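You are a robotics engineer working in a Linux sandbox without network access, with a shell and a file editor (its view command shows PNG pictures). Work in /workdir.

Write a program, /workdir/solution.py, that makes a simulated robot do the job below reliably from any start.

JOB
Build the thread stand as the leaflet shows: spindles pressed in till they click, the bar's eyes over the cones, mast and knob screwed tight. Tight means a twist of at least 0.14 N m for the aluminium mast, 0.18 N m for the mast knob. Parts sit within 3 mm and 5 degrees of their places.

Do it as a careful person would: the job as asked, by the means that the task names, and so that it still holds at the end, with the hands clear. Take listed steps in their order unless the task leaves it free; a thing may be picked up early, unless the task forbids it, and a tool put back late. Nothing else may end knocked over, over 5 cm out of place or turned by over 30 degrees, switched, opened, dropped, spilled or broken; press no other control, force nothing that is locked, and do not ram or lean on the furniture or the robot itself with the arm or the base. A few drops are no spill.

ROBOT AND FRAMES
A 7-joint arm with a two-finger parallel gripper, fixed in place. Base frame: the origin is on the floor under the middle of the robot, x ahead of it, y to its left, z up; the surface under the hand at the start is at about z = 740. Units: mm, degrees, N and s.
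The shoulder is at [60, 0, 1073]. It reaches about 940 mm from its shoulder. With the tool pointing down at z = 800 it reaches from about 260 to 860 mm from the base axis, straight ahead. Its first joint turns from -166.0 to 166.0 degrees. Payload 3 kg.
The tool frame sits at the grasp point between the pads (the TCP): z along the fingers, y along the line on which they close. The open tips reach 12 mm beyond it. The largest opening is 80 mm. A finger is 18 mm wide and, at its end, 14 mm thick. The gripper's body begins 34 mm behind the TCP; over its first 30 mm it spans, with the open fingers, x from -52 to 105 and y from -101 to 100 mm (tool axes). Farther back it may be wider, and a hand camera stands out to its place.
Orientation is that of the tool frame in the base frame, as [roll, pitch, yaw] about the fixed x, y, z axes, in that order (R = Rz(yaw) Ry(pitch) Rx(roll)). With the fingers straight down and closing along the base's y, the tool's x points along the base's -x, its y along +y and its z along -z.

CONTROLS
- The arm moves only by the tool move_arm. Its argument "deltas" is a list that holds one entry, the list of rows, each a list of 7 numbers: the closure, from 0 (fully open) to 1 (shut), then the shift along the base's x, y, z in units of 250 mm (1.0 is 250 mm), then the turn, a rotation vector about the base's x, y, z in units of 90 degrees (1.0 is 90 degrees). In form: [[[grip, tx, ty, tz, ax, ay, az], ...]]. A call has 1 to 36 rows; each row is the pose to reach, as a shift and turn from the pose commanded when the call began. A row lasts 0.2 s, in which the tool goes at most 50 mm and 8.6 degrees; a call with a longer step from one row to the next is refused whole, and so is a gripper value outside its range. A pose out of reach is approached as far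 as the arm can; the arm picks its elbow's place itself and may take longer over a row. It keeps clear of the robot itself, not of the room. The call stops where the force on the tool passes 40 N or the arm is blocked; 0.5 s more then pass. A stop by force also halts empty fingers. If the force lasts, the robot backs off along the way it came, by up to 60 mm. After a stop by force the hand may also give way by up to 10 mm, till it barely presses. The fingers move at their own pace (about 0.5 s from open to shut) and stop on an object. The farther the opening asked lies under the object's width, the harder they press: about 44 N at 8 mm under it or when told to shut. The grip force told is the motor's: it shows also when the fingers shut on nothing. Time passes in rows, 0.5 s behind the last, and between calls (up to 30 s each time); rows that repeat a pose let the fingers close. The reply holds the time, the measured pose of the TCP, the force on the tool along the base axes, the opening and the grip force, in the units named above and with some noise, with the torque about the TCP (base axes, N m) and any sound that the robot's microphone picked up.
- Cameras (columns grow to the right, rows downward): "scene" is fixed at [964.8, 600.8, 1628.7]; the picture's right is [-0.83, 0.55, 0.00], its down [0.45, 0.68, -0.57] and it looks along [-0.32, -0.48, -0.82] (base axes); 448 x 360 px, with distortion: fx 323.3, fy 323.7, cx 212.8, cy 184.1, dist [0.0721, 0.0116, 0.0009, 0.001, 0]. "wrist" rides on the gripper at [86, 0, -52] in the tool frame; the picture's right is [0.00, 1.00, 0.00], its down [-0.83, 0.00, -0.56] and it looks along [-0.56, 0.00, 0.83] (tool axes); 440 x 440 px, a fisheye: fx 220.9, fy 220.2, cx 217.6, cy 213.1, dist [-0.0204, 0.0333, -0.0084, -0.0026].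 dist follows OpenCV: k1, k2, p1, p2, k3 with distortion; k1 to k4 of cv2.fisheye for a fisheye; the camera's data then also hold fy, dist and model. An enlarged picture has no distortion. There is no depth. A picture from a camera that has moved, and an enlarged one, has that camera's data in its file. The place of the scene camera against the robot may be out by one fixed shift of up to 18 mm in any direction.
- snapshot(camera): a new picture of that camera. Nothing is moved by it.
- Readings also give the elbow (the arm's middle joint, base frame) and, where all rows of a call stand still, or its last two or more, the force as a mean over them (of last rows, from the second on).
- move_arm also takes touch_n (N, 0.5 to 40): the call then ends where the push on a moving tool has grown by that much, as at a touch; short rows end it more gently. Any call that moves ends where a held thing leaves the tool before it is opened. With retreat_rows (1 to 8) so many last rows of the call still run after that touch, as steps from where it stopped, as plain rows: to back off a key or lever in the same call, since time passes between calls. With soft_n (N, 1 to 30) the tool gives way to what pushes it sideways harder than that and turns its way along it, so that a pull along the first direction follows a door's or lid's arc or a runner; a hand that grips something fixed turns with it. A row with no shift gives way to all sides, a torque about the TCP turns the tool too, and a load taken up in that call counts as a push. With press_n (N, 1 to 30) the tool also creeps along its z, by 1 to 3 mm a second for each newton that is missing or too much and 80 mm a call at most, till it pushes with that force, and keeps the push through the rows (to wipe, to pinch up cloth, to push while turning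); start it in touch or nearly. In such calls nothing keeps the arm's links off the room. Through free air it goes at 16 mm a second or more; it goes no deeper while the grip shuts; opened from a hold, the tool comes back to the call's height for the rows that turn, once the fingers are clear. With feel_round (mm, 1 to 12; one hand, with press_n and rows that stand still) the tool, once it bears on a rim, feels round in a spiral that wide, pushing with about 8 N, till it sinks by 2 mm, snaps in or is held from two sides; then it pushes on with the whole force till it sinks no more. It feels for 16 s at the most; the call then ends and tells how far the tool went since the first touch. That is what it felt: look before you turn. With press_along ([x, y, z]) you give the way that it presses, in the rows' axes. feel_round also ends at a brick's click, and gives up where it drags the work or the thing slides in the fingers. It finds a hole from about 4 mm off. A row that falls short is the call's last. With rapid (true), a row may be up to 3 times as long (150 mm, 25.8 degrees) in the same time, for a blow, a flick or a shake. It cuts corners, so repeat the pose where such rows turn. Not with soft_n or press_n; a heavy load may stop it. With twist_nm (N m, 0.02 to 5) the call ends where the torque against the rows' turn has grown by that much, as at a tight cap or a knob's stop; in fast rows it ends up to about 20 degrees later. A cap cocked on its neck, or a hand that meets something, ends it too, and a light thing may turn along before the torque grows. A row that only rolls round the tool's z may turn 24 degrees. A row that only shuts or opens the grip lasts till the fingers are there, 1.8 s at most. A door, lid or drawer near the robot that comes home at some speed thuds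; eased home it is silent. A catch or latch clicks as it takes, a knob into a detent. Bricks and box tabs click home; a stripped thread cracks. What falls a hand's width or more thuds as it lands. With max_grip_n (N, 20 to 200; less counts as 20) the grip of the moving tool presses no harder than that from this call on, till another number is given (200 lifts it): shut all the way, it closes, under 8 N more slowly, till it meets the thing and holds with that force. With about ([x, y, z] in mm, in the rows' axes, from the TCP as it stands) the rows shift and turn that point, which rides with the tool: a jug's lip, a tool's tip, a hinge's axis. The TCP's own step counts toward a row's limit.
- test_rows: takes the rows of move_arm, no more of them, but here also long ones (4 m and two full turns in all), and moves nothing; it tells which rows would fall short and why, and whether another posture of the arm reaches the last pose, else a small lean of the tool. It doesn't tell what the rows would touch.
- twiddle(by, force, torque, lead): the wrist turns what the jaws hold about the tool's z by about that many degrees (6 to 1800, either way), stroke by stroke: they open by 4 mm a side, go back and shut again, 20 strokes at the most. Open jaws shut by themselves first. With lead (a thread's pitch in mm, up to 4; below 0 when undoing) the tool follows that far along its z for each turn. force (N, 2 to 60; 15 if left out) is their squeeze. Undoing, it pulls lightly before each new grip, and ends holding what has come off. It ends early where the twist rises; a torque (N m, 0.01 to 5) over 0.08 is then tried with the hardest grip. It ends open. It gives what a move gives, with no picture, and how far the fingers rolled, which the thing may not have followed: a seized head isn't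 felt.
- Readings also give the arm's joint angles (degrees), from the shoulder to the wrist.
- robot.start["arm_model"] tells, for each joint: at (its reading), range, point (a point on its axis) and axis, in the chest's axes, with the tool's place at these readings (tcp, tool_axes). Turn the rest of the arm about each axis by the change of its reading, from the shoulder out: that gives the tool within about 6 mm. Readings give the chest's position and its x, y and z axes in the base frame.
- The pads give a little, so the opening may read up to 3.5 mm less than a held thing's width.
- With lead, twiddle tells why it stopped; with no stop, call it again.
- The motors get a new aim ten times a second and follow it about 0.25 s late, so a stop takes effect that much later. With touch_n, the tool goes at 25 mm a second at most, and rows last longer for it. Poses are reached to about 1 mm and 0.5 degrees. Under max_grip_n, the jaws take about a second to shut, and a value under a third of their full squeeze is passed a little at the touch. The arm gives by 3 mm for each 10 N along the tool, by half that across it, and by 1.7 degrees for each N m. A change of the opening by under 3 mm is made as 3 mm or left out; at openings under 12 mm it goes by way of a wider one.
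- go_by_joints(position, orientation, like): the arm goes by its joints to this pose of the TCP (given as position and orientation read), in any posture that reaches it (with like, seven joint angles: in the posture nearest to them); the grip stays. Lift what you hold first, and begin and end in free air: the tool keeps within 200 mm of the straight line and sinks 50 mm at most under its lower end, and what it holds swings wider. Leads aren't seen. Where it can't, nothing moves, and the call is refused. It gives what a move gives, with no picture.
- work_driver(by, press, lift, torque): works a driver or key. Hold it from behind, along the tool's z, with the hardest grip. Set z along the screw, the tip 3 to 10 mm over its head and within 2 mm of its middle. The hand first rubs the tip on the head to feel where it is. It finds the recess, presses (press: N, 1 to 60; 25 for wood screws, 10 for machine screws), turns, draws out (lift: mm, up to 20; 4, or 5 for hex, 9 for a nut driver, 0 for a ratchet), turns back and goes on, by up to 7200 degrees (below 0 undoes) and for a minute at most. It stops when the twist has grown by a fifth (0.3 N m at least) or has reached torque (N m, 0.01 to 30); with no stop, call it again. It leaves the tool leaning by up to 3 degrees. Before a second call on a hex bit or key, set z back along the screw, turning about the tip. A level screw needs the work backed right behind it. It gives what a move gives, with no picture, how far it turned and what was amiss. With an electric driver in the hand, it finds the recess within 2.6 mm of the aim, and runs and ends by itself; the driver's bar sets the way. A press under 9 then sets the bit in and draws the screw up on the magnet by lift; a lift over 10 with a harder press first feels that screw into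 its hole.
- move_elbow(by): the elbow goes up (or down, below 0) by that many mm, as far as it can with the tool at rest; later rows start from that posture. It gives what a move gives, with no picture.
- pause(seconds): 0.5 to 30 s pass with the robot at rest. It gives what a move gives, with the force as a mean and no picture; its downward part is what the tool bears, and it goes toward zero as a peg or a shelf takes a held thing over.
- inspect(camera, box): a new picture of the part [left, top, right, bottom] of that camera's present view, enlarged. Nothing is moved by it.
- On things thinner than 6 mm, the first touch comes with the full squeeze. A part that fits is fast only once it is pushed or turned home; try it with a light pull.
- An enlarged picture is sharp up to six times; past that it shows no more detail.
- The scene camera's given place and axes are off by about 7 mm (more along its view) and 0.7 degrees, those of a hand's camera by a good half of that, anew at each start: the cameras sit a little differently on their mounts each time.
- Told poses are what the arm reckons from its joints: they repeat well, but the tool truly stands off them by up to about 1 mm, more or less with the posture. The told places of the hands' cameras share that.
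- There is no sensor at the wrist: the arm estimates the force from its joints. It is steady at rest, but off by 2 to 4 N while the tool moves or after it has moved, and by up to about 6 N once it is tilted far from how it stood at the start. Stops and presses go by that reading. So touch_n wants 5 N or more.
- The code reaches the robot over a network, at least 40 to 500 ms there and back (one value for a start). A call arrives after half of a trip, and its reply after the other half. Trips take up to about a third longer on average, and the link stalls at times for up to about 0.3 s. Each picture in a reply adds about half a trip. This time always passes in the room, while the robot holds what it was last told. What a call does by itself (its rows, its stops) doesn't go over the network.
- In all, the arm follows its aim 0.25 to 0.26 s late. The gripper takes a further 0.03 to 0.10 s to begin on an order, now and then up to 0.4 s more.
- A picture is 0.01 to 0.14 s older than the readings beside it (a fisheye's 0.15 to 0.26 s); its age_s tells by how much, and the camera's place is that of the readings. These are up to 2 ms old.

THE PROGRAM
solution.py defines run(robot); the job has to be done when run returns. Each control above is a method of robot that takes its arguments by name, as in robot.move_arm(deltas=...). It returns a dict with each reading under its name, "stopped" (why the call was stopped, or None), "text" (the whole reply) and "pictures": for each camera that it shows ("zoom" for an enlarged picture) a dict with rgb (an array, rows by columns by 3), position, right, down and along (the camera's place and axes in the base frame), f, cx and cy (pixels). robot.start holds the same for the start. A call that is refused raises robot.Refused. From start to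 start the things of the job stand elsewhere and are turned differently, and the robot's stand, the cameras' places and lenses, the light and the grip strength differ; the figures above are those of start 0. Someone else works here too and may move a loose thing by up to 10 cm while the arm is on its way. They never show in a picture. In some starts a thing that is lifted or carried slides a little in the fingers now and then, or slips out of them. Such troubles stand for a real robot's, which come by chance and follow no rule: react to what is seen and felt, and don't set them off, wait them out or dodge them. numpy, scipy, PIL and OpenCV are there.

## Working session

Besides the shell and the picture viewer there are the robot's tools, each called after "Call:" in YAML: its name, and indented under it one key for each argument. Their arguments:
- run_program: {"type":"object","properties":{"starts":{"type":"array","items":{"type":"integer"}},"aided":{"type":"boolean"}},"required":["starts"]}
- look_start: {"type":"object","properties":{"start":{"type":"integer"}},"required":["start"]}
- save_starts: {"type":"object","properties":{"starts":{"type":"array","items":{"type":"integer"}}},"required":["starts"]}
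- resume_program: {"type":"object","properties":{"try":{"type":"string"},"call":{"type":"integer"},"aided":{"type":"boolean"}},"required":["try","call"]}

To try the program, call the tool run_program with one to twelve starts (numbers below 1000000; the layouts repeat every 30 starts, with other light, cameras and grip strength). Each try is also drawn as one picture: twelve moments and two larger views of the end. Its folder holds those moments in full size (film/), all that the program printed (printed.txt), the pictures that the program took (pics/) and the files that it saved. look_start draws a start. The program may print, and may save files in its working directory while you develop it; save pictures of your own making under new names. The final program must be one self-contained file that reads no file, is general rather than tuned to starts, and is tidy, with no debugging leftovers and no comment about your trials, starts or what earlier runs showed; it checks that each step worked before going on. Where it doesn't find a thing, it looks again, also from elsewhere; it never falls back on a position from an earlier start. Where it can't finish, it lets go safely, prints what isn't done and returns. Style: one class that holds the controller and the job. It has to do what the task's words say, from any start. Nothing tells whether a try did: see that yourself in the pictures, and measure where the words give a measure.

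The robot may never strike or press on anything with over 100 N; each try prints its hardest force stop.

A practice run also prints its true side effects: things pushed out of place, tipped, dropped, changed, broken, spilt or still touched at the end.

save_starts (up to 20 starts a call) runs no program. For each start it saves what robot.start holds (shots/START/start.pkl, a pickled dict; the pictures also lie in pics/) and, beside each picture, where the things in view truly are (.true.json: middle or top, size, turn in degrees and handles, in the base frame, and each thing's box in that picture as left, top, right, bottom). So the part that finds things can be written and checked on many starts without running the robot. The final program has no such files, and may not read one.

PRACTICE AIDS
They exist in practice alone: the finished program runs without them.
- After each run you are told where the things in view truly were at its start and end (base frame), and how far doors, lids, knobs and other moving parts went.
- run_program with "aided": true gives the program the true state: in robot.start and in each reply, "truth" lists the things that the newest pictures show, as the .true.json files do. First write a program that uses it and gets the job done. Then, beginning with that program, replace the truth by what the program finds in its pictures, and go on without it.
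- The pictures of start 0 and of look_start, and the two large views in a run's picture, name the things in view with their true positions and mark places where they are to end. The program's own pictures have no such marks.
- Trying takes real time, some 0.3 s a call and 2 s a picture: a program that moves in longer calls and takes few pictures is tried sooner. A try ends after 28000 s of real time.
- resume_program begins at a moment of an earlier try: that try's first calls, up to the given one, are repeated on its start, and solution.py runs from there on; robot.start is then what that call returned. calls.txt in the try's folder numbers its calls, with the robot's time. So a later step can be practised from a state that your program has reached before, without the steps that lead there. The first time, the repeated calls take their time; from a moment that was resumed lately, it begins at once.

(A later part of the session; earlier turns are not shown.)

```bash
cd /workdir && cat src/a_head.py src/b_motion.py
```

```text
"""Builds the thread stand in the leaflet's order: spindles, mast, holders, cones, bar, knob.

Lengths are in mm, angles in degrees, poses are 4 x 4 matrices in the base frame. A thing's own
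frame has its origin in the middle of its underside and z pointing to its top.
"""
import functools
import itertools
from collections import namedtuple

import cv2
import numpy as np
from scipy.sparse.csgraph import dijkstra
from scipy.spatial.transform import Rotation

UP = np.array([0.0, 0.0, 1.0])
TABLE = 740.0
BOARD = 8.0

# The foot: its x runs from the red marks to the blue ones.
SOCKET_X, SOCKET_TOP = 58.0, 30.0
# Where parts are kept on their board, the rack. The other board is the tray.
ON_RACK = {'first spindle': (-70, 45, 8), 'second spindle': (-10, 45, 8), 'mast': (62, 45, 8), 'bar': (-25, -45, 16)}
# The rack's empty mast socket holds the knob on its rim, high enough for turning it over.
CRADLE = (62, 45, 26)

# Bodies for the collision checks: rounds are (x, y, z0, z1, r0, r1), boxes (x0, x1, y0, y1, z0, z1).
ROUNDS = {
    'spindle': [(0, 0, 0, 105, 6, 6)],
    'mast': [(0, 0, 0, 20, 9, 9), (0, 0, 20, 148, 6, 6), (0, 0, 148, 174, 12, 12), (0, 0, 174, 192, 3, 3)],
    'holder': [(0, 0, 0, 3, 28, 28), (0, 0, 3, 32, 17.3, 15)],
    'cone': [(0, 0, 0, 6, 21, 21), (0, 0, 6, 99, 27, 18.7), (0, 0, 99, 105, 11.5, 11.5)],
    'knob': [(0, 0, 0, 16, 15, 15)],
    'foot': [(-58, 0, 16, 30, 13, 13), (58, 0, 16, 30, 13, 13), (0, 0, 16, 22, 12, 12), (0, 0, 22, 35, 4, 4)],
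    'rack': [(-70, 45, 8, 23, 13, 13), (-10, 45, 8, 23, 13, 13), (62, 45, 8, 28, 15.5, 15.5)],
}
BOXES = {
    'foot': [(-100, 100, -47.5, 47.5, 0, 16)],
    'bar': [(-70, 70, -10, 10, 0, 8)],
    'tray': [(-100, 100, -85, 85, 0, 8)],
    'rack': [(-100, 100, -85, 85, 0, 8), (-68, -60, -63, -27, 8, 16), (10, 18, -63, -27, 8, 16)],
}
# The leaflet is a wedge: its printed face rises from y = 0 and leans back along +y.
LEAFLET_HALF, LEAFLET_LEAN, LEAFLET_TOP, LEAFLET_DEPTH = 210.0, 153.0, 265.0, 193.0

# The hand in the tool frame, and one finger from its pad's face outward.
HAND_BOXES = [(-20, 20, -101, 101, -55, -34), (-23, 23, -101, 101, -80, -55), (-26, 26, -101, 103, -112, -80),
              (-13, 13, 44, 103, -128, -112), (-38, 38, -88, -20, -148, -111), (-52, -30, -17, 17, -84, -47),
              (76, 108, -12, 12, -84, -51), (26, 52, -5, 5, -100, -80), (52, 78, -5, 5, -89, -69)]
HAND_ROUNDS = [(0, 0, -160, -111, 45, 45), (0, 0, -111, -94, 32, 32)]
FINGER_BOXES = [(-9, 9, 0, 14, -7, 12), (-10, 10, 8, 21, -17, -7), (-11, 11, 11, 27, -34, -17)]
# About how far the hand moves for a degree of each joint.
JOINT_LEVERS = np.array([16.0, 16, 10, 10, 5, 5, 5])
CAMERA_AT = np.array([86.0, 0.0, -52.0])
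CAMERA_ALONG = np.array([-0.5629, 0.0, 0.8265])

# Colours as ranges of log(red / green), log(blue / green) and log(brightness / the picture's median).
COLOURS = {
    'red': (0.45, 9, -0.5, 0.4, -9, 9), 'blue': (-9, 0.1, 0.3, 9, -9, 9), 'yellow': (-0.1, 0.33, -9, -0.55, -9, 9),
    'orange': (0.37, 1.1, -9, -0.55, -9, 9), 'wood': (-0.02, 0.45, -1.0, -0.08, -0.6, 9),
    'white': (-0.06, 0.17, -0.2, 0.12, -0.05, 9), 'iron': (-0.03, 0.4, -0.3, 0.25, -9, 0.1),
    'metal': (-0.2, 0.3, -0.5, 0.2, -9, 9), 'mat': (-0.4, -0.02, -0.35, 0.1, -9, 9),
}
# What shows of a turned part: rings (z, r), flanks (z0, r0, z1, r1) and belts of colour (z, r, colour).
TURNED = {
    'spindle': ([(105, 5), (104, 6), (1, 6)], [(2, 6, 103, 6)], [(z, 6, 'wood') for z in (25, 50, 75, 100)]),
    'mast': ([(191.3, 2), (174, 12), (151, 12), (18, 9), (0, 9)],
             [(1, 9, 17, 9), (22, 6, 146, 6), (151, 12, 173, 12), (176, 3, 189, 3)],
             [(60, 6, 'metal'), (120, 6, 'metal'), (160, 12, 'metal')]),
    'holder': ([(31.1, 6.5), (32, 13.5), (3, 28), (0.5, 28), (0, 6.5)], [(4, 17.3, 30, 15)],
               [(32, 11, 'white'), (3, 23, 'white'), (0, 20, 'white'), (18, 16, 'white')]),
    'cone': ([(105, 11.5), (105, 10), (98.5, 17.5), (96, 18.7), (7.7, 26.9), (0, 20.8)],
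             [(9, 26.9, 95, 18.8), (100, 11.8, 105, 11.5)],
             [(15, 26.4, None), (40, 24, None), (65, 22, None), (90, 19.6, None)]),
    'knob': ([(16, 12.1), (12, 14.7), (0, 14.7), (0, 3)], [(1, 14.9, 11, 14.9)],
             [(16, 8, 'orange'), (6, 15, 'orange'), (0, 10, 'orange')]),
}
# How a thing may rest, as (tilt of its z, height of its middle), and the slack of its pose about that.
RESTS = {
    'spindle': [(0, 52.5), (90, 6)], 'mast': [(0, 96), (89, 11)], 'holder': [(0, 16), (115, 19), (180, 16)],
    'cone': [(0, 52.5), (95, 22.5), (180, 52.5)], 'knob': [(0, 8), (90, 15), (180, 8)], 'bar': [(0, 4), (90, 10)],
    'foot': [(0, 17.5)], 'tray': [(0, 4)], 'leaflet': [(0, LEAFLET_TOP / 2)],
}
FOUND, SEEN_IN_HAND = 0.27, 0.12
FLAT_SLACK = np.array([5.0, 5, 0, 0, 0, 3])
FREE_SLACK = np.array([4.0, 4, 4, 8, 8, 8])
HELD_SLACK = np.array([0.15, 0.4, 0.5, 0.1, 0.4, 0.1])
FLANK_WEIGHT = np.array([1, 0.15])
SLIDES = np.arange(-7.5, 26, 0.75)
SWINGS = 7 * np.sinh(np.arange(-70, 71) * 0.04)

# The steps in the leaflet's order, each with the place of its part on the foot.
SEATS = {
    'first spindle': (-SOCKET_X, 0, 16), 'second spindle': (SOCKET_X, 0, 16), 'mast': (0, 0, 22),
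    'first holder': (-SOCKET_X, 0, 30), 'second holder': (SOCKET_X, 0, 30),
    'red cone': (-SOCKET_X, 0, 33), 'blue cone': (SOCKET_X, 0, 33), 'bar': (0, 0, 197), 'knob': (0, 0, 205),
}
# How a part is handled: the points (x, z) to take it at; then, as heights over its seat, where it enters,
# where it is surely in and where the hand stops; last, the play of the fit.
Handling = namedtuple('Handling', 'points entry inside low play')
HANDLING = {
    'spindle': Handling([(0, 85), (0, 78), (0, 55), (8, 64), (10.5, 64)], 14, 7, 1.3, 1.8),
    'mast': Handling([(0, 168), (0, 160), (0, 120), (4, 120), (6, 120), (4, 160)], 13, 8.5, 5, 1.4),
    'holder': Handling([(0, 28), (0, 32), (0, 22), (0, 12)], 91, 75, 37, 1.8),
    'cone': Handling([(0, 86), (0, 77), (0, 62), (0, 46), (0, 30), (0, 17)], 88, 15, 0, 3.5),
    'bar': Handling([(0, 13.5), (0, 15), (24, 13.5), (-24, 13.5), (48, 14), (-48, 14)], 17, 9, 0, 1.1),
    'knob': Handling([(0, 15), (0, 17.5), (0, 10), (0, 1), (0, -2)], 9, 7.9, 6.5, 1.1),
}
# A part's pose in the tool frame when it was gripped, and the way down in that frame.
Pick = namedtuple('Pick', 'in_hand down')
GRIP_TILTS = (0, 6, 12, 24, 36, 48, 60, 75, 90, 115, 135, 155)
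BAR_ROLLS = (0, 8, -8, 15, -15)
# The twist that counts as tight (N m), the thread's pitch and its length.
Thread = namedtuple('Thread', 'tight pitch length')
THREADS = {'mast': Thread(0.14, 1.25, 5.0), 'knob': Thread(0.18, 1.0, 6.0)}
HOVER = 25.0


def unit(v):
    v = np.asarray(v, float)
    return v / (np.linalg.norm(v, axis=-1, keepdims=True) + 1e-12)


def turn(vector):
    """Rotation matrices for rotation vectors in degrees."""
    vector = np.asarray(vector, float)
    return Rotation.from_rotvec(vector.reshape(-1, 3), degrees=True).as_matrix().reshape(vector.shape + (3,))


def turn_vector(matrix):
    return Rotation.from_matrix(matrix.reshape(-1, 3, 3)).as_rotvec(degrees=True).reshape(matrix.shape[:-1])


def pose(place=(0, 0, 0), axes=np.eye(3)):
    place, axes = np.asarray(place, float), np.asarray(axes, float)
    out = np.zeros(np.broadcast_shapes(place.shape[:-1], axes.shape[:-2]) + (4, 4))
    out[..., :3, :3], out[..., :3, 3], out[..., 3, 3] = axes, place, 1.0
    return out


def shifted(poses, by):
    return pose(poses[..., :3, 3] + by, poses[..., :3, :3])


def on_table(where):
    return shifted(where, (TABLE - where[2, 3]) * UP)


def apply(poses, points):
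    return np.asarray(points, float) @ np.swapaxes(poses[..., :3, :3], -1, -2) + poses[..., None, :3, 3]


def yawed(yaw):
    return turn(np.multiply.outer(yaw, UP))


def tool_axes(yaw, tilt=0.0):
    """The tool pointing down with its x at this yaw, then tilted so that the camera's side rises."""
    return yawed(yaw) @ turn(np.multiply.outer(tilt, [0.0, -1.0, 0.0])) @ np.diag([1.0, -1.0, -1.0])


def swing(start, end):
    """The shortest rotation vector that takes one direction to another."""
    across = np.cross(start, end)
    angle = np.degrees(np.arctan2(np.linalg.norm(across, axis=-1), np.sum(start * end, axis=-1)))
    return unit(across) * angle[..., None]


def angle_between(a, b):
    return np.degrees(np.arccos(np.clip(np.sum(unit(a) * unit(b), axis=-1), -1, 1)))


def between(a, b, part):
    """Poses that lie these parts of the way from a to b."""
    part = np.asarray(part, float)[..., None]
    return pose(a[:3, 3] + part * (b - a)[:3, 3], turn(part * turn_vector(b[:3, :3] @ a[:3, :3].T)) @ a[:3, :3])


def near(a, b, distance, angle):
    return (np.linalg.norm(a[:3, 3] - b[:3, 3]) < distance
            and np.linalg.norm(turn_vector(a[:3, :3] @ b[:3, :3].T)) < angle)


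def skin(boxes=(), rounds=(), gap=8.0):
    """Points on the surface of these bodies."""
    def spread(a, b):
        return np.linspace(a, b, max(2, int(np.ceil(abs(b - a) / gap)) + 1))
    points = []
    for box in boxes:
        grid = np.array(list(itertools.product(*(spread(*box[i:i + 2]) for i in (0, 2, 4)))))
        points.append(grid[(np.isclose(grid, box[0::2]) | np.isclose(grid, box[1::2])).any(axis=1)])
    for x, y, z0, z1, r0, r1 in rounds:
        around = np.linspace(0, 2 * np.pi, max(8, int(2 * np.pi * r0 / gap)), endpoint=False)
        for z in spread(z0, z1):
            r = np.interp(z, (z0, z1), (r0, r1))
            points.append(np.c_[x + r * np.cos(around), y + r * np.sin(around), np.full(len(around), z)])
    return np.vstack(points)


def grouped(points, splits=6):
    """The points halved again and again into groups of near ones."""
    groups = np.resize(points, (1, -(-len(points) // 2 ** splits) * 2 ** splits, 3))
    for _ in range(splits):
        widest = np.ptp(groups, axis=1).argmax(axis=1)
        order = np.argsort(groups[np.arange(len(groups)), :, widest], axis=1)
        groups = np.take_along_axis(groups, order[..., None], axis=1).reshape(2 * len(groups), -1, 3)
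    return groups


def distance_to(kind, points):
    """Signed distance from points in a thing's own frame to its body."""
    def outside(*gaps):
        return np.sqrt(sum(np.maximum(g, 0) ** 2 for g in gaps)) + np.minimum(np.maximum.reduce(gaps), 0)
    x, y, z = np.moveaxis(points, -1, 0)
    if kind == 'leaflet':
        face = (z * LEAFLET_LEAN - y * LEAFLET_TOP) / np.hypot(LEAFLET_LEAN, LEAFLET_TOP)
        return outside(np.abs(x) - LEAFLET_HALF, np.maximum.reduce([face, z - LEAFLET_TOP, y - LEAFLET_DEPTH])) - 4
    gaps = [outside(np.maximum(x0 - x, x - x1), np.maximum(y0 - y, y - y1), np.maximum(z0 - z, z - z1))
            for x0, x1, y0, y1, z0, z1 in BOXES.get(kind, ())]
    gaps += [outside(np.hypot(x - cx, y - cy) - np.interp(z, (z0, z1), (r0, r1)), np.maximum(z0 - z, z - z1))
             for cx, cy, z0, z1, r0, r1 in ROUNDS.get(kind, ())]
    return np.minimum.reduce(gaps)


def ring(x, y, z, radius, count=16):
    around = np.linspace(0, 2 * np.pi, count, endpoint=False)
    cos, sin, zero = np.cos(around), np.sin(around), np.zeros(count)
    return np.c_[x + radius * cos, y + radius * sin, z + zero, -sin, cos, zero]


def stroke(start, end, gap=6.0):
    """Points and directions along a straight edge."""
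    way = np.subtract(end, start)
    count = max(2, int(np.linalg.norm(way) / gap))
    return np.c_[start + np.outer((np.arange(count) + 0.5) / count, way), np.tile(unit(way), (count, 1))]


def oblong(x, y, z, half_x, half_y, gap=6.0, corner=0.0):
    edges = [stroke((x - half_x + corner, y + s * half_y, z), (x + half_x - corner, y + s * half_y, z), gap) for s in (-1, 1)]
    edges += [stroke((x + s * half_x, y - half_y + corner, z), (x + s * half_x, y + half_y - corner, z), gap) for s in (-1, 1)]
    return np.vstack(edges)


def flat_look(kind):
    """The edges (points and directions) and the colour spots of a thing that is not turned."""
    def spots(xs, ys, z, colour):
        return [((x, y, z), colour) for x in xs for y in ys]
    if kind == 'foot':
        edges = [oblong(x, y, 16, 14, 4, 3.0) for x in (-SOCKET_X, SOCKET_X) for y in (-36, 36)]
        edges += [oblong(0, 0, 13, 100, 47.5, 9.0, 27)]
        edges += [ring(x, 0, SOCKET_TOP, r, 12) for x in (-SOCKET_X, SOCKET_X) for r in (13, 6.5)]
        colours = spots((-66, -50), (-36, 36), 16, 'red') + spots((50, 66), (-36, 36), 16, 'blue')
        colours += spots((-85, -28, 28, 85), (-18, 18), 16, 'iron')
    elif kind == 'bar':
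        holes = [(0, 3.5)] + [(x, r) for x in (-SOCKET_X, SOCKET_X) for r in (4, 6)]
        edges = [oblong(0, 0, z, 70, 10, 4.0) for z in (0, 8)] + [ring(x, 0, z, r, 12) for z in (0, 8) for x, r in holes]
        colours = [spot for ys, z in (((-4, 4), 0), ((-4, 4), 8), ((-10, 10), 4))
                   for spot in spots((-45, -30, -15, 15, 30, 45), ys, z, 'yellow')]
    elif kind == 'leaflet':
        corners = [[(x, 0, 1), (x, LEAFLET_LEAN, LEAFLET_TOP)] for x in (-LEAFLET_HALF, LEAFLET_HALF)]
        edges = [stroke(*side, 10.0) for side in corners] + [stroke(*side, 10.0) for side in zip(*corners)]
        colours = [spot for part in (0.03, 0.25, 0.5, 0.75, 0.97) for spot in
                   spots((-200, -140, -60, 60, 140, 200), [part * LEAFLET_LEAN], part * LEAFLET_TOP, 'white')]
    else:
        edges = [oblong(0, 0, BOARD, 100, 85, 9.0)]
        colours = spots((-90, -35, 30, 90), (-76, -10, 20, 76), BOARD, 'wood')
    return np.vstack(edges), colours


def turned_look(kind, eye):
    """The same for a turned part, seen from an eye in the plane of its x and z."""
    rings, flanks, belts = TURNED[kind]
    edges = [ring(0, 0, z, r, int(12 + r)) for z, r in rings]
    for z0, r0, z1, r1 in flanks:
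        cos = np.clip((r0 + (r1 - r0) / (z1 - z0) * (eye[2] - z0)) / eye[0], -1, 1)
        for sin in np.sqrt(1 - cos ** 2) * np.array([-1, 1]):
            edge = stroke((r0 * cos, r0 * sin, z0), (r1 * cos, r1 * sin, z1), 4.0)
            edges.append(edge * (1, 1, 1, *[sin != 0] * 3))
    return np.vstack(edges), [(point[:3], colour) for z, r, colour in belts for point in ring(0, 0, z, r, 7)]


def bearing_of(vector):
    return np.degrees(np.arctan2(vector[..., 1], vector[..., 0]))


def kind_of(name):
    return name.split()[-1]


class Setback(Exception):
    """A step did not work as planned; it may be tried again."""


class ThreadStandBuilder:

    def __init__(self, robot):
        self.robot = robot
        self.reading = robot.start
        self.aim = self.tool
        self.heard = ''
        model = robot.start['arm_model']
        chest = pose(robot.start['chest position'], np.array(robot.start['chest axes']).T)
        self.joint_zero = np.array(model['at'], float)
        self.joint_range = np.array(model['range'], float)
        self.joint_points = apply(chest, model['point'])
        self.joint_axes = unit(np.array(model['axis']) @ chest[:3, :3].T)
        self.tool_zero = chest @ pose(model['tcp'], Rotation.from_matrix(np.array(model['tool_axes']).T).as_matrix())
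< truncated lines 307-362 >
...)
            cross, angle = np.array([[0, -z, y], [z, 0, -x], [-y, x, 0]]), angles[:, i, None, None]
            axes = axes @ (np.eye(3) + np.sin(angle) * cross + (1 - np.cos(angle)) * (cross @ cross))
            shift = points[:, i] - axes @ point
        return pose(shift, axes) @ self.tool_zero, points, directions

    def converge(self, joints, goals, rounds, elbow_up=False):
        """Takes the least joint motion toward the goals, as the arm does. Gives joints and their room."""
        for _ in range(rounds + 1):
            tools, points, directions = self.forward(joints)
            miss = np.c_[(goals[:, :3, 3] - tools[:, :3, 3]) / 1000,
                         np.radians(turn_vector(goals[:, :3, :3] @ np.swapaxes(tools[:, :3, :3], 1, 2)))]
            slopes = np.concatenate([np.cross(directions, tools[:, None, :3, 3] - points) / 1000, directions], axis=2)
            if elbow_up:
                slopes[:, 2] = 0
            normal = np.swapaxes(slopes, 1, 2) @ slopes + 1e-4 * np.eye(6)
            step = np.degrees(slopes @ np.linalg.solve(normal, miss[..., None]))[..., 0]
            joints = joints + step / np.maximum(1, np.abs(step).max(axis=1, keepdims=True) / 30)
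        if elbow_up:
            joints[:, 6] = (joints[:, 6] - self.joint_range[6].mean() + 180) % 360 + self.joint_range[6].mean() - 180
        room = np.minimum(joints - self.joint_range[:, 0], self.joint_range[:, 1] - joints).min(axis=1)
        stretched, folded = joints[:, 3] - 28, 145 - joints[:, 5]
        return joints, np.where(np.abs(miss).max(axis=1) < 0.002, np.minimum.reduce([room, stretched, folded]), -90)

    def postures(self, goals):
        """Elbow-up joint angles for tool poses, with the degrees left to the nearest limit."""
        wrists = goals[:, :3, 3] - 200 * goals[:, :3, 2] - self.joint_points[0]
        bearing = bearing_of(wrists)
        seeds = np.tile([0.0, 20, 0, 100, 0, 60, 0], (len(goals), 1))
        seeds[:, 0], seeds[:, 6] = bearing, bearing + 180 - self.split(goals)[1]
        return self.converge(self.converge(seeds, goals, 10, elbow_up=True)[0], goals, 3)

    @staticmethod
    def split(poses):
        """A tool's orientation as the swing of its z from straight down, and the yaw before that swing."""
        lean = swing(-UP, poses[..., :3, 2])
        level = np.swapaxes(turn(lean), -1, -2) @ poses[..., :3, :3]
        return lean, bearing_of(level[..., 0])

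    # ------------------------------------------------------------------ clearance

    def around(self):
        """The things that are not in the hand."""
        return {name: where for name, where in self.things.items() if name != self.held}

    def clearance(self, tools, joints=None, opening=None, load=None, things=None, cap=30.0):
        """For each tool pose, the gap from hand, load (points in the tool frame) and arm to all around."""
        finger = self.finger_skin + (0, (self.opening if opening is None else opening) / 2, 0)
        own = np.vstack([self.hand_skin, finger, finger * (1, -1, 1)] + ([] if load is None else [load]))
        groups = grouped(own)
        middles = groups.mean(axis=1)
        centres, radii = apply(tools, middles), np.linalg.norm(groups - middles[:, None], axis=2).max(axis=1)
        gaps = np.minimum(cap, (tools[:, 2, :3] @ own.T).min(axis=1) + tools[:, 2, 3] - self.floor)
        if joints is not None:
            balls, sizes = self.arm_balls(joints)
            gaps = np.minimum(gaps, (balls[..., 2] - sizes).min(axis=1) - self.floor)
            centres, radii = np.concatenate([centres, balls], axis=1), np.r_[radii, sizes]
        for name, where in (self.around() if things is None else things).items():
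            kind, back = kind_of(name), np.linalg.inv(where)
            low, high = self.bounds(kind)
            local = apply(back, centres)
            outside = np.maximum.reduce(np.moveaxis(np.maximum(low - local, local - high), -1, 0))
            rows, columns = np.nonzero(outside < radii + gaps[:, None])
            if not len(rows):
                continue
            apart, hand = distance_to(kind, local[rows, columns]) - radii[columns], columns < len(groups)
            hand &= apart < gaps[rows]
            apart[hand] = distance_to(kind, apply(back @ tools[rows[hand]], groups[columns[hand]])).min(axis=1)
            np.minimum.at(gaps, rows, apart)
        return gaps

    @staticmethod
    @functools.cache
    def bounds(kind):
        if kind == 'leaflet':
            return np.array([-LEAFLET_HALF, 0, 0]) - 8, np.array([LEAFLET_HALF, LEAFLET_DEPTH, LEAFLET_TOP]) + 8
        boxes = list(BOXES.get(kind, ())) + [(x - r, x + r, y - r, y + r, z0, z1)
                                             for x, y, z0, z1, r, _ in ROUNDS.get(kind, ())]
        return np.min(boxes, axis=0)[0::2], np.max(boxes, axis=0)[1::2]

    def arm_balls(self, joints):
        """Balls that enclose the arm from the shoulder to the flange."""
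        tools, points, directions = self.forward(joints)
        elbow, wrist, along, side = points[:, 3], points[:, 5], directions[:, 4], directions[:, 5]
        housing = [tools[:, :3, 3] - back * tools[:, :3, 2] for back in (180, 207, 235)]
        balls = [(centre, 50) for centre in housing]
        balls += [(elbow + aside * directions[:, 3], 78) for aside in (-58, 0, 58)]
        balls += [(points[:, 1] + out * directions[:, 2], 80) for out in (150, 210, 270)]
        balls += [((housing[1] + wrist) / 2, 56)]
        balls += [(wrist - back * along + aside * side, size) for back, aside, size in
                  ((0, 0, 58), (0, 70, 58), (60, 82, 46), (115, 80, 46), (170, 55, 54), (215, 15, 60), (260, 0, 60),
                   (305, 0, 60))]
        return np.stack([centre for centre, _ in balls], axis=1), np.array([size for _, size in balls], float)

    @staticmethod
    def skin_of(name):
        return skin(BOXES.get(kind_of(name), ()), ROUNDS.get(kind_of(name), ()))

    def width_in(self, name, in_hand, margin=0.0):
        """How wide a part is between the pads, or within a margin about them."""
        x, y, z = apply(in_hand, skin(BOXES.get(kind_of(name), ()), ROUNDS.get(kind_of(name), ()), gap=3.0)).T
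        return 2 * np.abs(y[(np.abs(x) < 9 + margin) & (np.abs(z - 3) < 9 + margin)]).max(initial=0)

    def opening_for(self, name, in_hand):
        return min(80.0, self.width_in(name, in_hand, 2.0) + 13)

    def load_points(self):
        """The held thing's surface in the tool frame."""
        return apply(self.in_hand, self.skin_of(self.held)) if self.held else None

    # ------------------------------------------------------------------ moving

    def line(self, start, end, spin=0, step=40.0, turn_step=7.5):
        """Poses from start (left out) to end; spin adds whole turns of yaw to the shorter way round."""
        (lean0, yaw0), (lean1, yaw1) = self.split(start), self.split(end)
        yaw = (yaw1 - yaw0 + 180) % 360 - 180 + 360 * spin
        shift = end[:3, 3] - start[:3, 3]
        count = max(np.linalg.norm(shift) / step, (abs(yaw) + np.linalg.norm(lean1 - lean0)) / turn_step, 1)
        part = np.linspace(0, 1, int(np.ceil(count)) + 1)[1:]
        return pose(start[:3, 3] + part[:, None] * shift,
                    turn(lean0 + part[:, None] * (lean1 - lean0)) @ tool_axes(yaw0 + part * yaw))

    def run_rows(self, poses, **options):
        """Drives the tool through these poses, easing into the last. Gives the reason if it was stopped.

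        Rows count from the pose last commanded, which is kept in self.aim and checked against the readings.
        """
        if not options:
            before = poses[-2] if len(poses) > 1 else self.aim
            poses = np.concatenate([poses[:-1], between(before, poses[-1], [0.6, 0.85, 0.95, 0.985, 1.0])])
        poses = np.concatenate([poses, poses[-1:]])
        for chunk in np.array_split(poses, 1 + len(poses) // 20):
            rows = np.c_[np.full(len(chunk), self.closure), (chunk - self.aim)[:, :3, 3] / 250,
                         turn_vector(chunk[:, :3, :3] @ self.aim[:3, :3].T) / 90]
            stopped = self.call('move_arm', deltas=[rows.tolist()], **options)['stopped']
            if stopped:
                return stopped
            self.aim = chunk[-1]
        if np.linalg.norm(self.reading['force']) < 4.5:
            self.aim = between(self.aim, self.tool, 0.25 if near(self.aim, self.tool, 1.8, 0.8) else 0.9)
        return None

    def slide(self, goal, step=15.0, **options):
        """A straight move that may end at a touch. Gives the reason if it was stopped."""
        return self.run_rows(self.line(self.aim, goal, step=step, turn_step=5.0), **options)

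    def set_opening(self, width, **options):
        self.closure = float(np.clip(1 - width / 80, 0, 1))
        return self.call('move_arm', deltas=[[[self.closure] + [0.0] * 6] * 2], **options)

    def routes(self, start, goal):
        """Corner poses of plain ways from start to goal, the low and short ones first, and the leg on which to turn."""
        low = min(start[2, 3], goal[2, 3])
        yield [start, goal], 0
        for height in (low + 30, low + 70, low + 120, low + 180, 1080, 1160, 1240):
            above = [shifted(end, UP * max(0, height - end[2, 3])) for end in (start, goal)]
            yield [start, *above, goal], 1
            for push in (70, 140) if 'leaflet' in self.things else ():
                outer = [shifted(end, -push * self.things['leaflet'][:3, 1]) for end in above]
                yield [start, above[0], *outer, above[1], goal], 2
            for pull in (70, 160):
                yield [start, *(shifted(end, -pull * unit(end[:3, 3] * (1, 1, 0))) for end in above), goal], 1

    def plain_ways(self, goal, goal_joints):
        """Rows along each of the routes, turning the way round that the last joint allows."""
        change = goal_joints - self.joints
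        shortest = (self.split(goal)[1] - self.split(self.aim)[1] + 180) % 360 - 180
        spin = int(np.round((change[0] + change[2] - change[6] - shortest) / 360))
        for corners, turning_leg in self.routes(self.aim, goal):
            yield np.concatenate([self.line(a, b, spin * (i == turning_leg), 30.0 if self.held else 45.0)
                                  for i, (a, b) in enumerate(zip(corners, corners[1:]))
                                  if i == turning_leg or not np.allclose(a, b, atol=0.01)])

    def winding_ways(self, goal, goal_joints, clear):
        """Rows along the shortest ways through a net of random postures, whose links are checked as they are needed."""
        random, count = np.random.default_rng(), 600
        spread = np.exp(random.uniform(np.log(15), np.log(200), (count, 1)))
        stops = between(self.aim, goal, np.clip(random.uniform(-0.6, 1.6, count), 0, 1))
        shifts, leans = spread * random.normal(size=(2, count, 3))
        shifts[:, 2] = np.abs(shifts[:, 2])
        stops = pose(stops[:, :3, 3] + shifts, turn(leans * (0.06, 0.06, 0.5)) @ stops[:, :3, :3])
        nodes, room = self.postures(stops)
        nodes = np.vstack([self.converge(self.joints[None], self.aim[None], 2)[0], goal_joints,
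                           nodes[room > 10][clear(stops[room > 10], nodes[room > 10], 3.0)]])
        lengths = np.abs(nodes[:, None] - nodes) @ JOINT_LEVERS
        costs, legs = lengths ** 1.2 + 60, {}
        for _ in range(400):
            distances, onward = dijkstra(costs, indices=1, return_predecessors=True)
            if np.isinf(distances[0]):
                return
            links = [(0, onward[0])]
            while links[-1][1] != 1:
                links.append((links[-1][1], onward[links[-1][1]]))
            for a, b in links:
                if (a, b) not in legs:
                    joints = np.linspace(nodes[a], nodes[b], 2 + int(lengths[a, b] / 35))[1:]
                    legs[a, b] = self.forward(joints)[0]
                    if not clear(legs[a, b], joints, 1.0).all():
                        break
            else:
                yield np.concatenate([legs[link] for link in links])
                a, b = links[random.integers(len(links))]
            costs[a, b] = costs[b, a] = np.inf

    def find_way(self, goal, winding=False):
        """Rows to the goal that keep clear of all things and of the joints' limits, or None."""
        ends, load = np.array([self.aim, goal]), self.load_points()
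        (goal_joints,), (goal_room,) = self.postures(goal[None])
        if goal_room < 0:
            return None
        end_gaps = self.clearance(ends, np.array([self.joints, goal_joints]), load=load)
        least_room = min(3, self.converge(self.joints[None], ends[:1], 1)[1][0] - 1)

        def clear(poses, joints, extra):
            away = np.linalg.norm(poses[:, None, :3, 3] - ends[:, :3, 3], axis=2)
            wanted = (end_gaps - 1.5 + slope * away + np.minimum(extra, away / 10)).min(axis=1, initial=most + extra)
            return self.clearance(poses, joints, load=load) >= wanted

        def passable(rows):
            fine = np.concatenate([self.line(a, b, step=12.0, turn_step=4.0) for a, b in zip([self.aim, *rows], rows)])
            if not clear(fine, None, 0.0).all():
                return False
            joints = [self.joints[None]]
            for row in rows:
                after, room = self.converge(joints[-1], row[None], 2)
                if room[0] < least_room:
                    return False
                joints.append(after)
            return clear(rows, np.vstack(joints[1:]), -3.0).all()
        for most, slope in ((20, 0.05), (8, 0)):
            ways = self.winding_ways(goal, goal_joints, clear) if winding else self.plain_ways(goal, goal_joints)
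            for rows in filter(passable, itertools.islice(ways, 40)):
                return rows
        return None

    def lift_elbow(self, swivel=8.0):
        """Brings the elbow back to the top if it has swung aside by more than this. The tool stays where it is."""
        if abs(self.joints[2]) > 20:
            self.call('move_elbow', by=150)
        wanted = self.postures(self.aim[None])[0][0]
        halfway = self.forward((self.joints + wanted)[None] / 2)[0][0]
        if abs(self.joints[2]) > swivel and near(halfway, self.aim, 10, 4) and np.abs(wanted - self.joints).max() < 60:
            self.call('go_by_joints', position=self.aim[:3, 3].tolist(), like=wanted.tolist(),
                      orientation=Rotation.from_matrix(self.aim[:3, :3]).as_euler('xyz', degrees=True).tolist())

    def travel(self, goal):
        """Takes the tool to a pose in free air."""
        for swivel, winding in ((30, False), (8, True), (0, True)):
            self.lift_elbow(swivel)
            rows = self.find_way(goal, winding)
            if rows is not None:
                return self.follow(rows)
        raise Setback('no clear way')

    def follow(self, rows):
        stopped = self.run_rows(rows)
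        if stopped:
            raise Setback(f'stopped on the way: {stopped}')
```

```bash
cd /workdir && cat src/g_handle.py
```

```text
    # ------------------------------------------------------------------ handling parts

    def rise(self, height):
        self.follow(self.line(self.aim, shifted(self.aim, height * UP), step=15.0))

    def comes_loose(self):
        """Lifts the gripped part out of where it is. If it is fast or bears something else, lets go of it."""
        start, name = self.aim, self.held
        on_stand = np.hypot(*(self.things[name] - self.seat(name))[:2, 3]) < 12
        height = 2 * HOVER + on_stand * HANDLING[kind_of(name)].entry
        stopped = self.slide(shifted(start, height * UP), step=5.0, touch_n=12)
        if not self.holding():
            raise Setback(f'the {name} has slipped out')
        if stopped:
            self.slide(start, step=2.0, touch_n=12)
            self.let_go()
        return not stopped

    def pick_up(self, name, tool, in_hand, views):
        self.take(name, tool, in_hand, views)
        if not self.comes_loose():
            raise Setback(f'the {name} does not come loose')

    def holding(self):
        return self.held is not None and self.opening > 4

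    def take(self, name, tool, in_hand, views=()):
        """Comes straight down on a part and grips it. With the views it was measured in, it looks once more."""
        self.set_opening(self.opening_for(name, in_hand))
        self.travel(shifted(tool, 2 * HOVER * UP))
        self.lift_elbow()
        if views:
            planned, before = tool, self.things[name]
            seen = self.refine(name, [*views, self.picture_of(name)])
            tool = self.things[name] @ np.linalg.inv(before) @ tool
            if not seen or not near(planned, tool, 4, 10):
                raise Setback(f'the {name} has been moved')
        self.slide(shifted(tool, 1.6 * HOVER * UP))
        self.slide(tool, step=5.0, touch_n=10)
        if not near(self.tool, tool, 2.5, 2):
            raise Setback(f'the fingers met something at the {name}')
        self.set_opening(0)
        if not -7 < self.opening - self.width_in(name, in_hand) < 4:
            raise Setback(f'the {name} is not in the fingers')
        miss = (np.linalg.inv(self.tool) @ tool)[:3, 3]
        self.held, self.in_hand = name, shifted(in_hand, miss * (1, 0, 1))
        self.picked, self.misses = Pick(self.in_hand, -self.tool[2, :3]), 0

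    def let_go(self, height=2 * HOVER):
        name, self.held = self.held, None
        self.set_opening(self.opening_for(name, self.in_hand))
        self.rise(height)

    def held_pose(self, name, looks, swings):
        """Where a part shows in the hand, and its score. It may have slid along the pads or turned between them."""
        tool, pads, views = self.tool, pose((0, 0, 3)), [views[-1] for views in looks]

        def fitted(in_hand, slack, reach):
            return np.linalg.inv(tool) @ self.fit(name, tool @ in_hand, views, slack, tool @ pads, reach)

        def merits(in_hands, blur):
            support, length = self.held_support(name, in_hands, looks, blur)
            return support @ FLANK_WEIGHT / outline, 0.5 * support[:, 1] / (length[:, 1] + 0.05)
        roll = 10.0 if abs(self.picked.in_hand[2, 1]) > 0.05 else 0.2
        gripped = fitted(self.picked.in_hand, np.array([0, 0.8, 0, roll, 0, 0]), 2.0)
        downs = unit(np.array([-tool[2, :3], self.picked.down]) * (1, 0, 1))
        downs = downs[:1 + (angle_between(*downs) > 20)]
        down, slides, swings = (grid.ravel() for grid in np.meshgrid(range(len(downs)), SLIDES, swings))
        poses = self.nudged(name, gripped, np.c_[slides[:, None] * downs[down], np.outer(swings, (0, 1, 0))], pads)
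        doubt = 0.005 * np.log1p(np.abs(slides)) + 0.01 * np.log1p(np.abs(swings)) + 0.04 * (swings != 0)
        outline = (self.held_support(name, poses[swings == 0], looks, 0.7)[1] @ FLANK_WEIGHT).max()
        merit = np.concatenate([sum(merits(some, 0.7)) for some in np.array_split(poses, 9)]) - doubt
        bests = list({np.argmax(merit - (np.abs(swings) > limit)) for limit in (0, 5, 20, 90)})
        fits = np.array([fitted(poses[best], HELD_SLACK, 1.5) for best in bests])
        scores, flanks = merits(fits, 0.5)
        best = np.argmax(scores + flanks - doubt[bests])
        return fits[best], scores[best] - doubt[bests[best]]

    def look_at_load(self):
        if not self.holding():
            raise Setback(f'the {self.held} has slipped out')
        views = [self.close_up(self.tool[:3, 3], 80)]
        if np.ptp(self.bounds(kind_of(self.held)), axis=0).max() > 60:
            views.append(self.close_up(apply(self.things[self.held], [(0, 0, 10)])[0], 220 if self.held == 'bar' else 90))
        return views

    def check_hold(self):
        """Looks at the held part, and takes note if it has shifted in the fingers.

        A part that hangs in balance and has touched nothing is expected to slide at most, not to turn. What seems
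        to be a shift is looked at again from higher up, where the background is another.
        """
        name, looks = self.held, [[view] for view in self.look_at_load()]
        lever = np.cross(apply(self.picked.in_hand, [self.middle(name)])[0] - (0, 0, 3), self.picked.down)[1]
        steady = abs(lever) < 8 and angle_between(-self.tool[2, :3], self.picked.down) < 20 and not self.misses
        in_hand, score = self.held_pose(name, looks, [0.0] if steady else SWINGS)
        if score > SEEN_IN_HAND and near(in_hand, self.in_hand, 1.3, 2):
            return
        self.rise(HOVER)
        looks = [views + [view] for views, view in zip(looks, self.look_at_load())]
        for swings in ([0.0], SWINGS)[not steady:]:
            in_hand, score = self.held_pose(name, looks, swings)
            if score > SEEN_IN_HAND:
                if not near(in_hand, self.in_hand, 1.3, 2):
                    self.in_hand = in_hand
                return

    def foot_in_place(self):
        """Sees whether the foot stands where it did, if enough of it shows from here."""
        view, before = self.close_up(self.centre('foot'), 230), self.things['foot']
        shown = self.edge_matches('foot', before, view, 1.0)
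        if not shown or len(shown[0]) < 0.3 * len(flat_look('foot')[0]):
            return True
        return self.refine('foot', [view]) and near(self.things['foot'], before, 2, 1.5)

    def bring(self, name):
        """Carries the held part over its seat. Gives the tool's pose for taking it down there."""
        handling, located = HANDLING[kind_of(name)], False
        for _ in range(5):
            best = self.seat_tool(name, self.in_hand, self.around())
            if best is None:
                self.put_aside()
                raise Setback(f'the {name} needs another grip')
            on_foot = np.linalg.inv(self.things['foot']) @ best[1] @ self.in_hand
            self.travel(shifted(best[1], (handling.entry - handling.low + HOVER) * UP))
            self.lift_elbow()
            if not located and not self.foot_in_place():
                located = bool(self.locate('foot'))
                continue
            self.check_hold()
            goal = self.things['foot'] @ on_foot @ np.linalg.inv(self.in_hand)
            if near(goal, best[1], 4, 4):
                return goal
        raise Setback(f'the {name} does not keep still in the hand')

    def clicked(self):
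        return 'snap' in self.heard or 'click' in self.heard

    def lower(self, name, goal):
        """Takes the held part down into its fit. After two misses it also tries round about."""
        spindle, handling = kind_of(name) == 'spindle', HANDLING[kind_of(name)]
        depth = handling.entry - handling.low
        asides = [np.zeros(3), *ring(0, 0, 0, handling.play, 6)[:, :3], *ring(0, 0, 0, 1.9 * handling.play, 9)[:, :3]]
        self.heard = ''

        def height():
            return self.tool[2, 3] - goal[2, 3] + handling.low
        for aside in asides if self.misses > 1 else asides[:1]:
            above = shifted(goal, aside + (depth + 6) * UP)
            self.follow(self.line(self.aim, above, step=15.0))
            self.slide(shifted(goal, aside - 4 * UP), step=2.0 if depth < 20 else 3.5, touch_n=10)
            if spindle and self.holding() and handling.inside < height() < handling.entry + (-1 if aside.any() else 5):
                self.call('move_arm', deltas=[[[self.closure] + [0.0] * 6] * 4], press_n=14, feel_round=4,
                          press_along=[0, 0, -1])
            if not self.holding():
                raise Setback(f'the {name} has slipped out')
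            beside = (spindle or name in THREADS) and height() < handling.low - 2.5
            if height() < handling.inside and not beside or spindle and self.clicked():
                return
            self.rise(max(0, above[2, 3] - self.aim[2, 3]))
            if beside:
                break
        self.misses += 1
        raise Setback(f'the {name} does not go into its place')

    def grip_in_line(self, name, lean):
        """Has a part that stands in its fit in the fingers, with the tool within `lean` degrees of its axis."""
        if self.held:
            if angle_between(self.tool[:3, 2], -UP) < lean and np.hypot(*(self.tool - self.seat(name))[:2, 3]) < 1.2 * lean:
                return
            self.let_go()
        self.things[name] = shifted(self.seat(name), (self.things[name] - self.seat(name))[2, 3] * UP)
        straight = [(merit, in_hand) for merit, in_hand in self.holds(name) if angle_between(in_hand[:3, 2], -UP) < lean]
        for _, tool, in_hand in self.grips(name, self.things[name], self.things, straight):
            return self.take(name, tool, in_hand)
        raise Setback(f'the {name} cannot be taken from above')

    def press_home(self, name):
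        """Pushes a spindle that stands in its socket down till it clicks. Without a click, a pull tells."""
        for force in (29, 36):
            if not self.clicked():
                self.grip_in_line(name, 15.0)
                self.slide(shifted(self.aim, -36 * UP), step=2.0, touch_n=force)
        if self.clicked():
            self.let_go()
        elif self.comes_loose():
            self.misses += 1
            raise Setback(f'the {name} has not clicked')

    def roll(self, angle):
        """Turns the tool about its z. Gives the twist that it then feels against such a turn."""
        self.slide(self.aim @ pose(axes=yawed(angle)), twist_nm=0.6)
        return -np.dot(self.reading['wrist_torque'], self.tool[:3, 2])

    def last_turn(self, name):
        """Grips a thread's head and turns it on in small steps till it is well tight. Gives the twist that it bore."""
        self.roll(min(0.0, 45 - self.joints[6]))
        idle = np.mean([self.roll(2.0) for _ in range(4)][1:])
        self.set_opening(0)
        borne, twist, turned = 0.0, 0.0, 0.0
        while borne < THREADS[name].tight + 0.17 and turned < 45:
            step = 3.0 if max(borne, twist) < 0.08 else 1.2
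            before, twist, turned = twist, self.roll(step) - idle, turned + step
            borne = max(borne, min(before, twist))
        self.set_opening(self.opening_for(name, self.in_hand))
        return borne

    def twiddle(self, name, by):
        """Turns a part on along its thread with a light grip. Tells whether the twist rose."""
        self.held, thread = None, THREADS[name]
        return bool(self.call('twiddle', by=by, force=20, torque=thread.tight + 0.07, lead=thread.pitch)['stopped'])

    def screw_near(self, name):
        """Runs a part down its thread, but leaves most of the last turn."""
        self.grip_in_line(name, 2.5)
        seat, thread = self.seat(name), THREADS[name]
        turns = min((self.things[name] - seat)[2, 3], thread.length) / thread.pitch - 0.7
        for _ in range(3 if turns > 0.5 else 0):
            if self.twiddle(name, 360 * turns / 3):
                break
        self.held, self.things[name] = None, shifted(seat, UP)
        self.set_opening(self.opening_for(name, self.in_hand))
        self.rise(2 * HOVER)

    def screw_tight(self, name):
        """Runs a part down to the end of its thread, then tightens it."""
        self.grip_in_line(name, 2.5)
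        lowest, enough, twist = self.tool[2, 3] - THREADS[name].length - 3, THREADS[name].tight + 0.03, 0.0
        for count in range(6):
            if twist < enough and self.tool[2, 3] > lowest:
                twist = self.last_turn(name) if self.twiddle(name, 1800) or count > 1 else 0.0
        self.rise(2 * HOVER)
        if twist < enough:
            raise Setback(f'the {name} has not come tight')

    def swing_bar(self, angle):
        """Takes the bar by an end and turns it about the mast."""
        seat = self.seat('bar')
        arc = seat @ pose(axes=yawed(np.linspace(0, angle, 2 + int(abs(angle) / 3)))) @ np.linalg.inv(seat)
        others = {name: where for name, where in self.things.items() if name != 'bar'}
        ends = [(merit, in_hand) for merit, in_hand in self.holds('bar') if abs(in_hand[0, 3]) > 30]
        for _, tool, in_hand in self.grips('bar', self.things['bar'], self.things, ends):
            joints, room = self.postures(arc @ tool)
            if (room.min() > 5 and np.ptp(joints[:, 6]) < 180
                    and self.clearance(arc @ tool, joints, self.opening_for('bar', in_hand), things=others).min() > 1):
                self.take('bar', tool, in_hand)
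                self.run_rows(arc[1:] @ self.aim, touch_n=10)
                return self.let_go()
        raise Setback('the bar cannot be turned')

    def put_aside(self):
        """Puts the held part down at a free place, from where it can be taken and seated."""
        parking = self.parking(self.held, [self.in_hand])
        if parking is None:
            raise Setback(f'there is no place for the {self.held}')
        self.put_down(parking[1])

    def put_down(self, tool):
        where = tool @ self.in_hand
        self.travel(shifted(tool, HOVER * UP))
        self.check_hold()
        tool = where @ np.linalg.inv(self.in_hand)
        self.follow(self.line(self.aim, shifted(tool, 12 * UP), step=15.0))
        self.slide(shifted(tool, -3 * UP), step=2.0, touch_n=8)
        self.let_go()

    def set_aside(self, name, views):
        """Moves a part to a better place, if it can be picked up. Tells whether it did."""
        grips = self.best_grips(name, self.things[name])
        parking = grips and self.parking(name, [in_hand for _, _, in_hand in grips])
        if parking:
            self.pick_up(name, *grips[parking[0]][1:], views)
            self.put_down(parking[1])
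        return bool(parking)

    def shove(self, name):
        """Pushes a part a little way with the fingertips; a bar on its edge tips over. Tells whether it could."""
        for start, end in self.shoves(name):
            self.set_opening(0)
            self.travel(shifted(start, 2 * HOVER * UP))
            self.lift_elbow()
            if not self.slide(start, step=5.0, touch_n=8):
                self.slide(end, step=4.0, touch_n=8)
                self.slide(between(self.aim, start, 0.15), step=4.0)
            self.rise(2 * HOVER)
            self.things[name] = shifted(self.things[name], 0.7 * (end - start)[:3, 3])
            return True
        return False

    def in_the_way(self, name):
        """A loose part that keeps the hand from this one, or None."""
        others = [other for other in SEATS if other in self.things and other not in (name, *self.built)]
        others.sort(key=lambda other: (kind_of(other) in ('spindle', 'mast'), np.linalg.norm(self.centre(other) - self.centre(name))))
        for count in (1, 2):
            for gone in itertools.combinations([other for other in others if np.linalg.norm(self.centre(other) - self.centre(name)) < 220], count):
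                if any(self.grips(name, self.things[name], {key: self.things[key] for key in self.things.keys() - gone})):
                    return gone[0]
        return None

    def choose_grip(self, name, views):
        """A grip that will seat the part at its turn, and the views in which it was last measured.

        Where there is none, the part is moved first, or else what is in the way.
        """
        for _ in range(5):
            things = self.world_at(name)
            grip = self.direct_grip(name, self.things[name], things)
            if grip:
                return *grip[1:], views
            if not any(self.seat_tool(name, in_hand, things) for _, in_hand in self.holds(name)):
                raise Setback(f'the place of the {name} is out of reach')
            if not self.set_aside(name, views):
                other = self.in_the_way(name)
                if not (other and self.set_aside(other, self.locate(other)) or self.shove(name)):
                    break
            views = self.locate(name)
        raise Setback(f'the {name} cannot be gripped')
```

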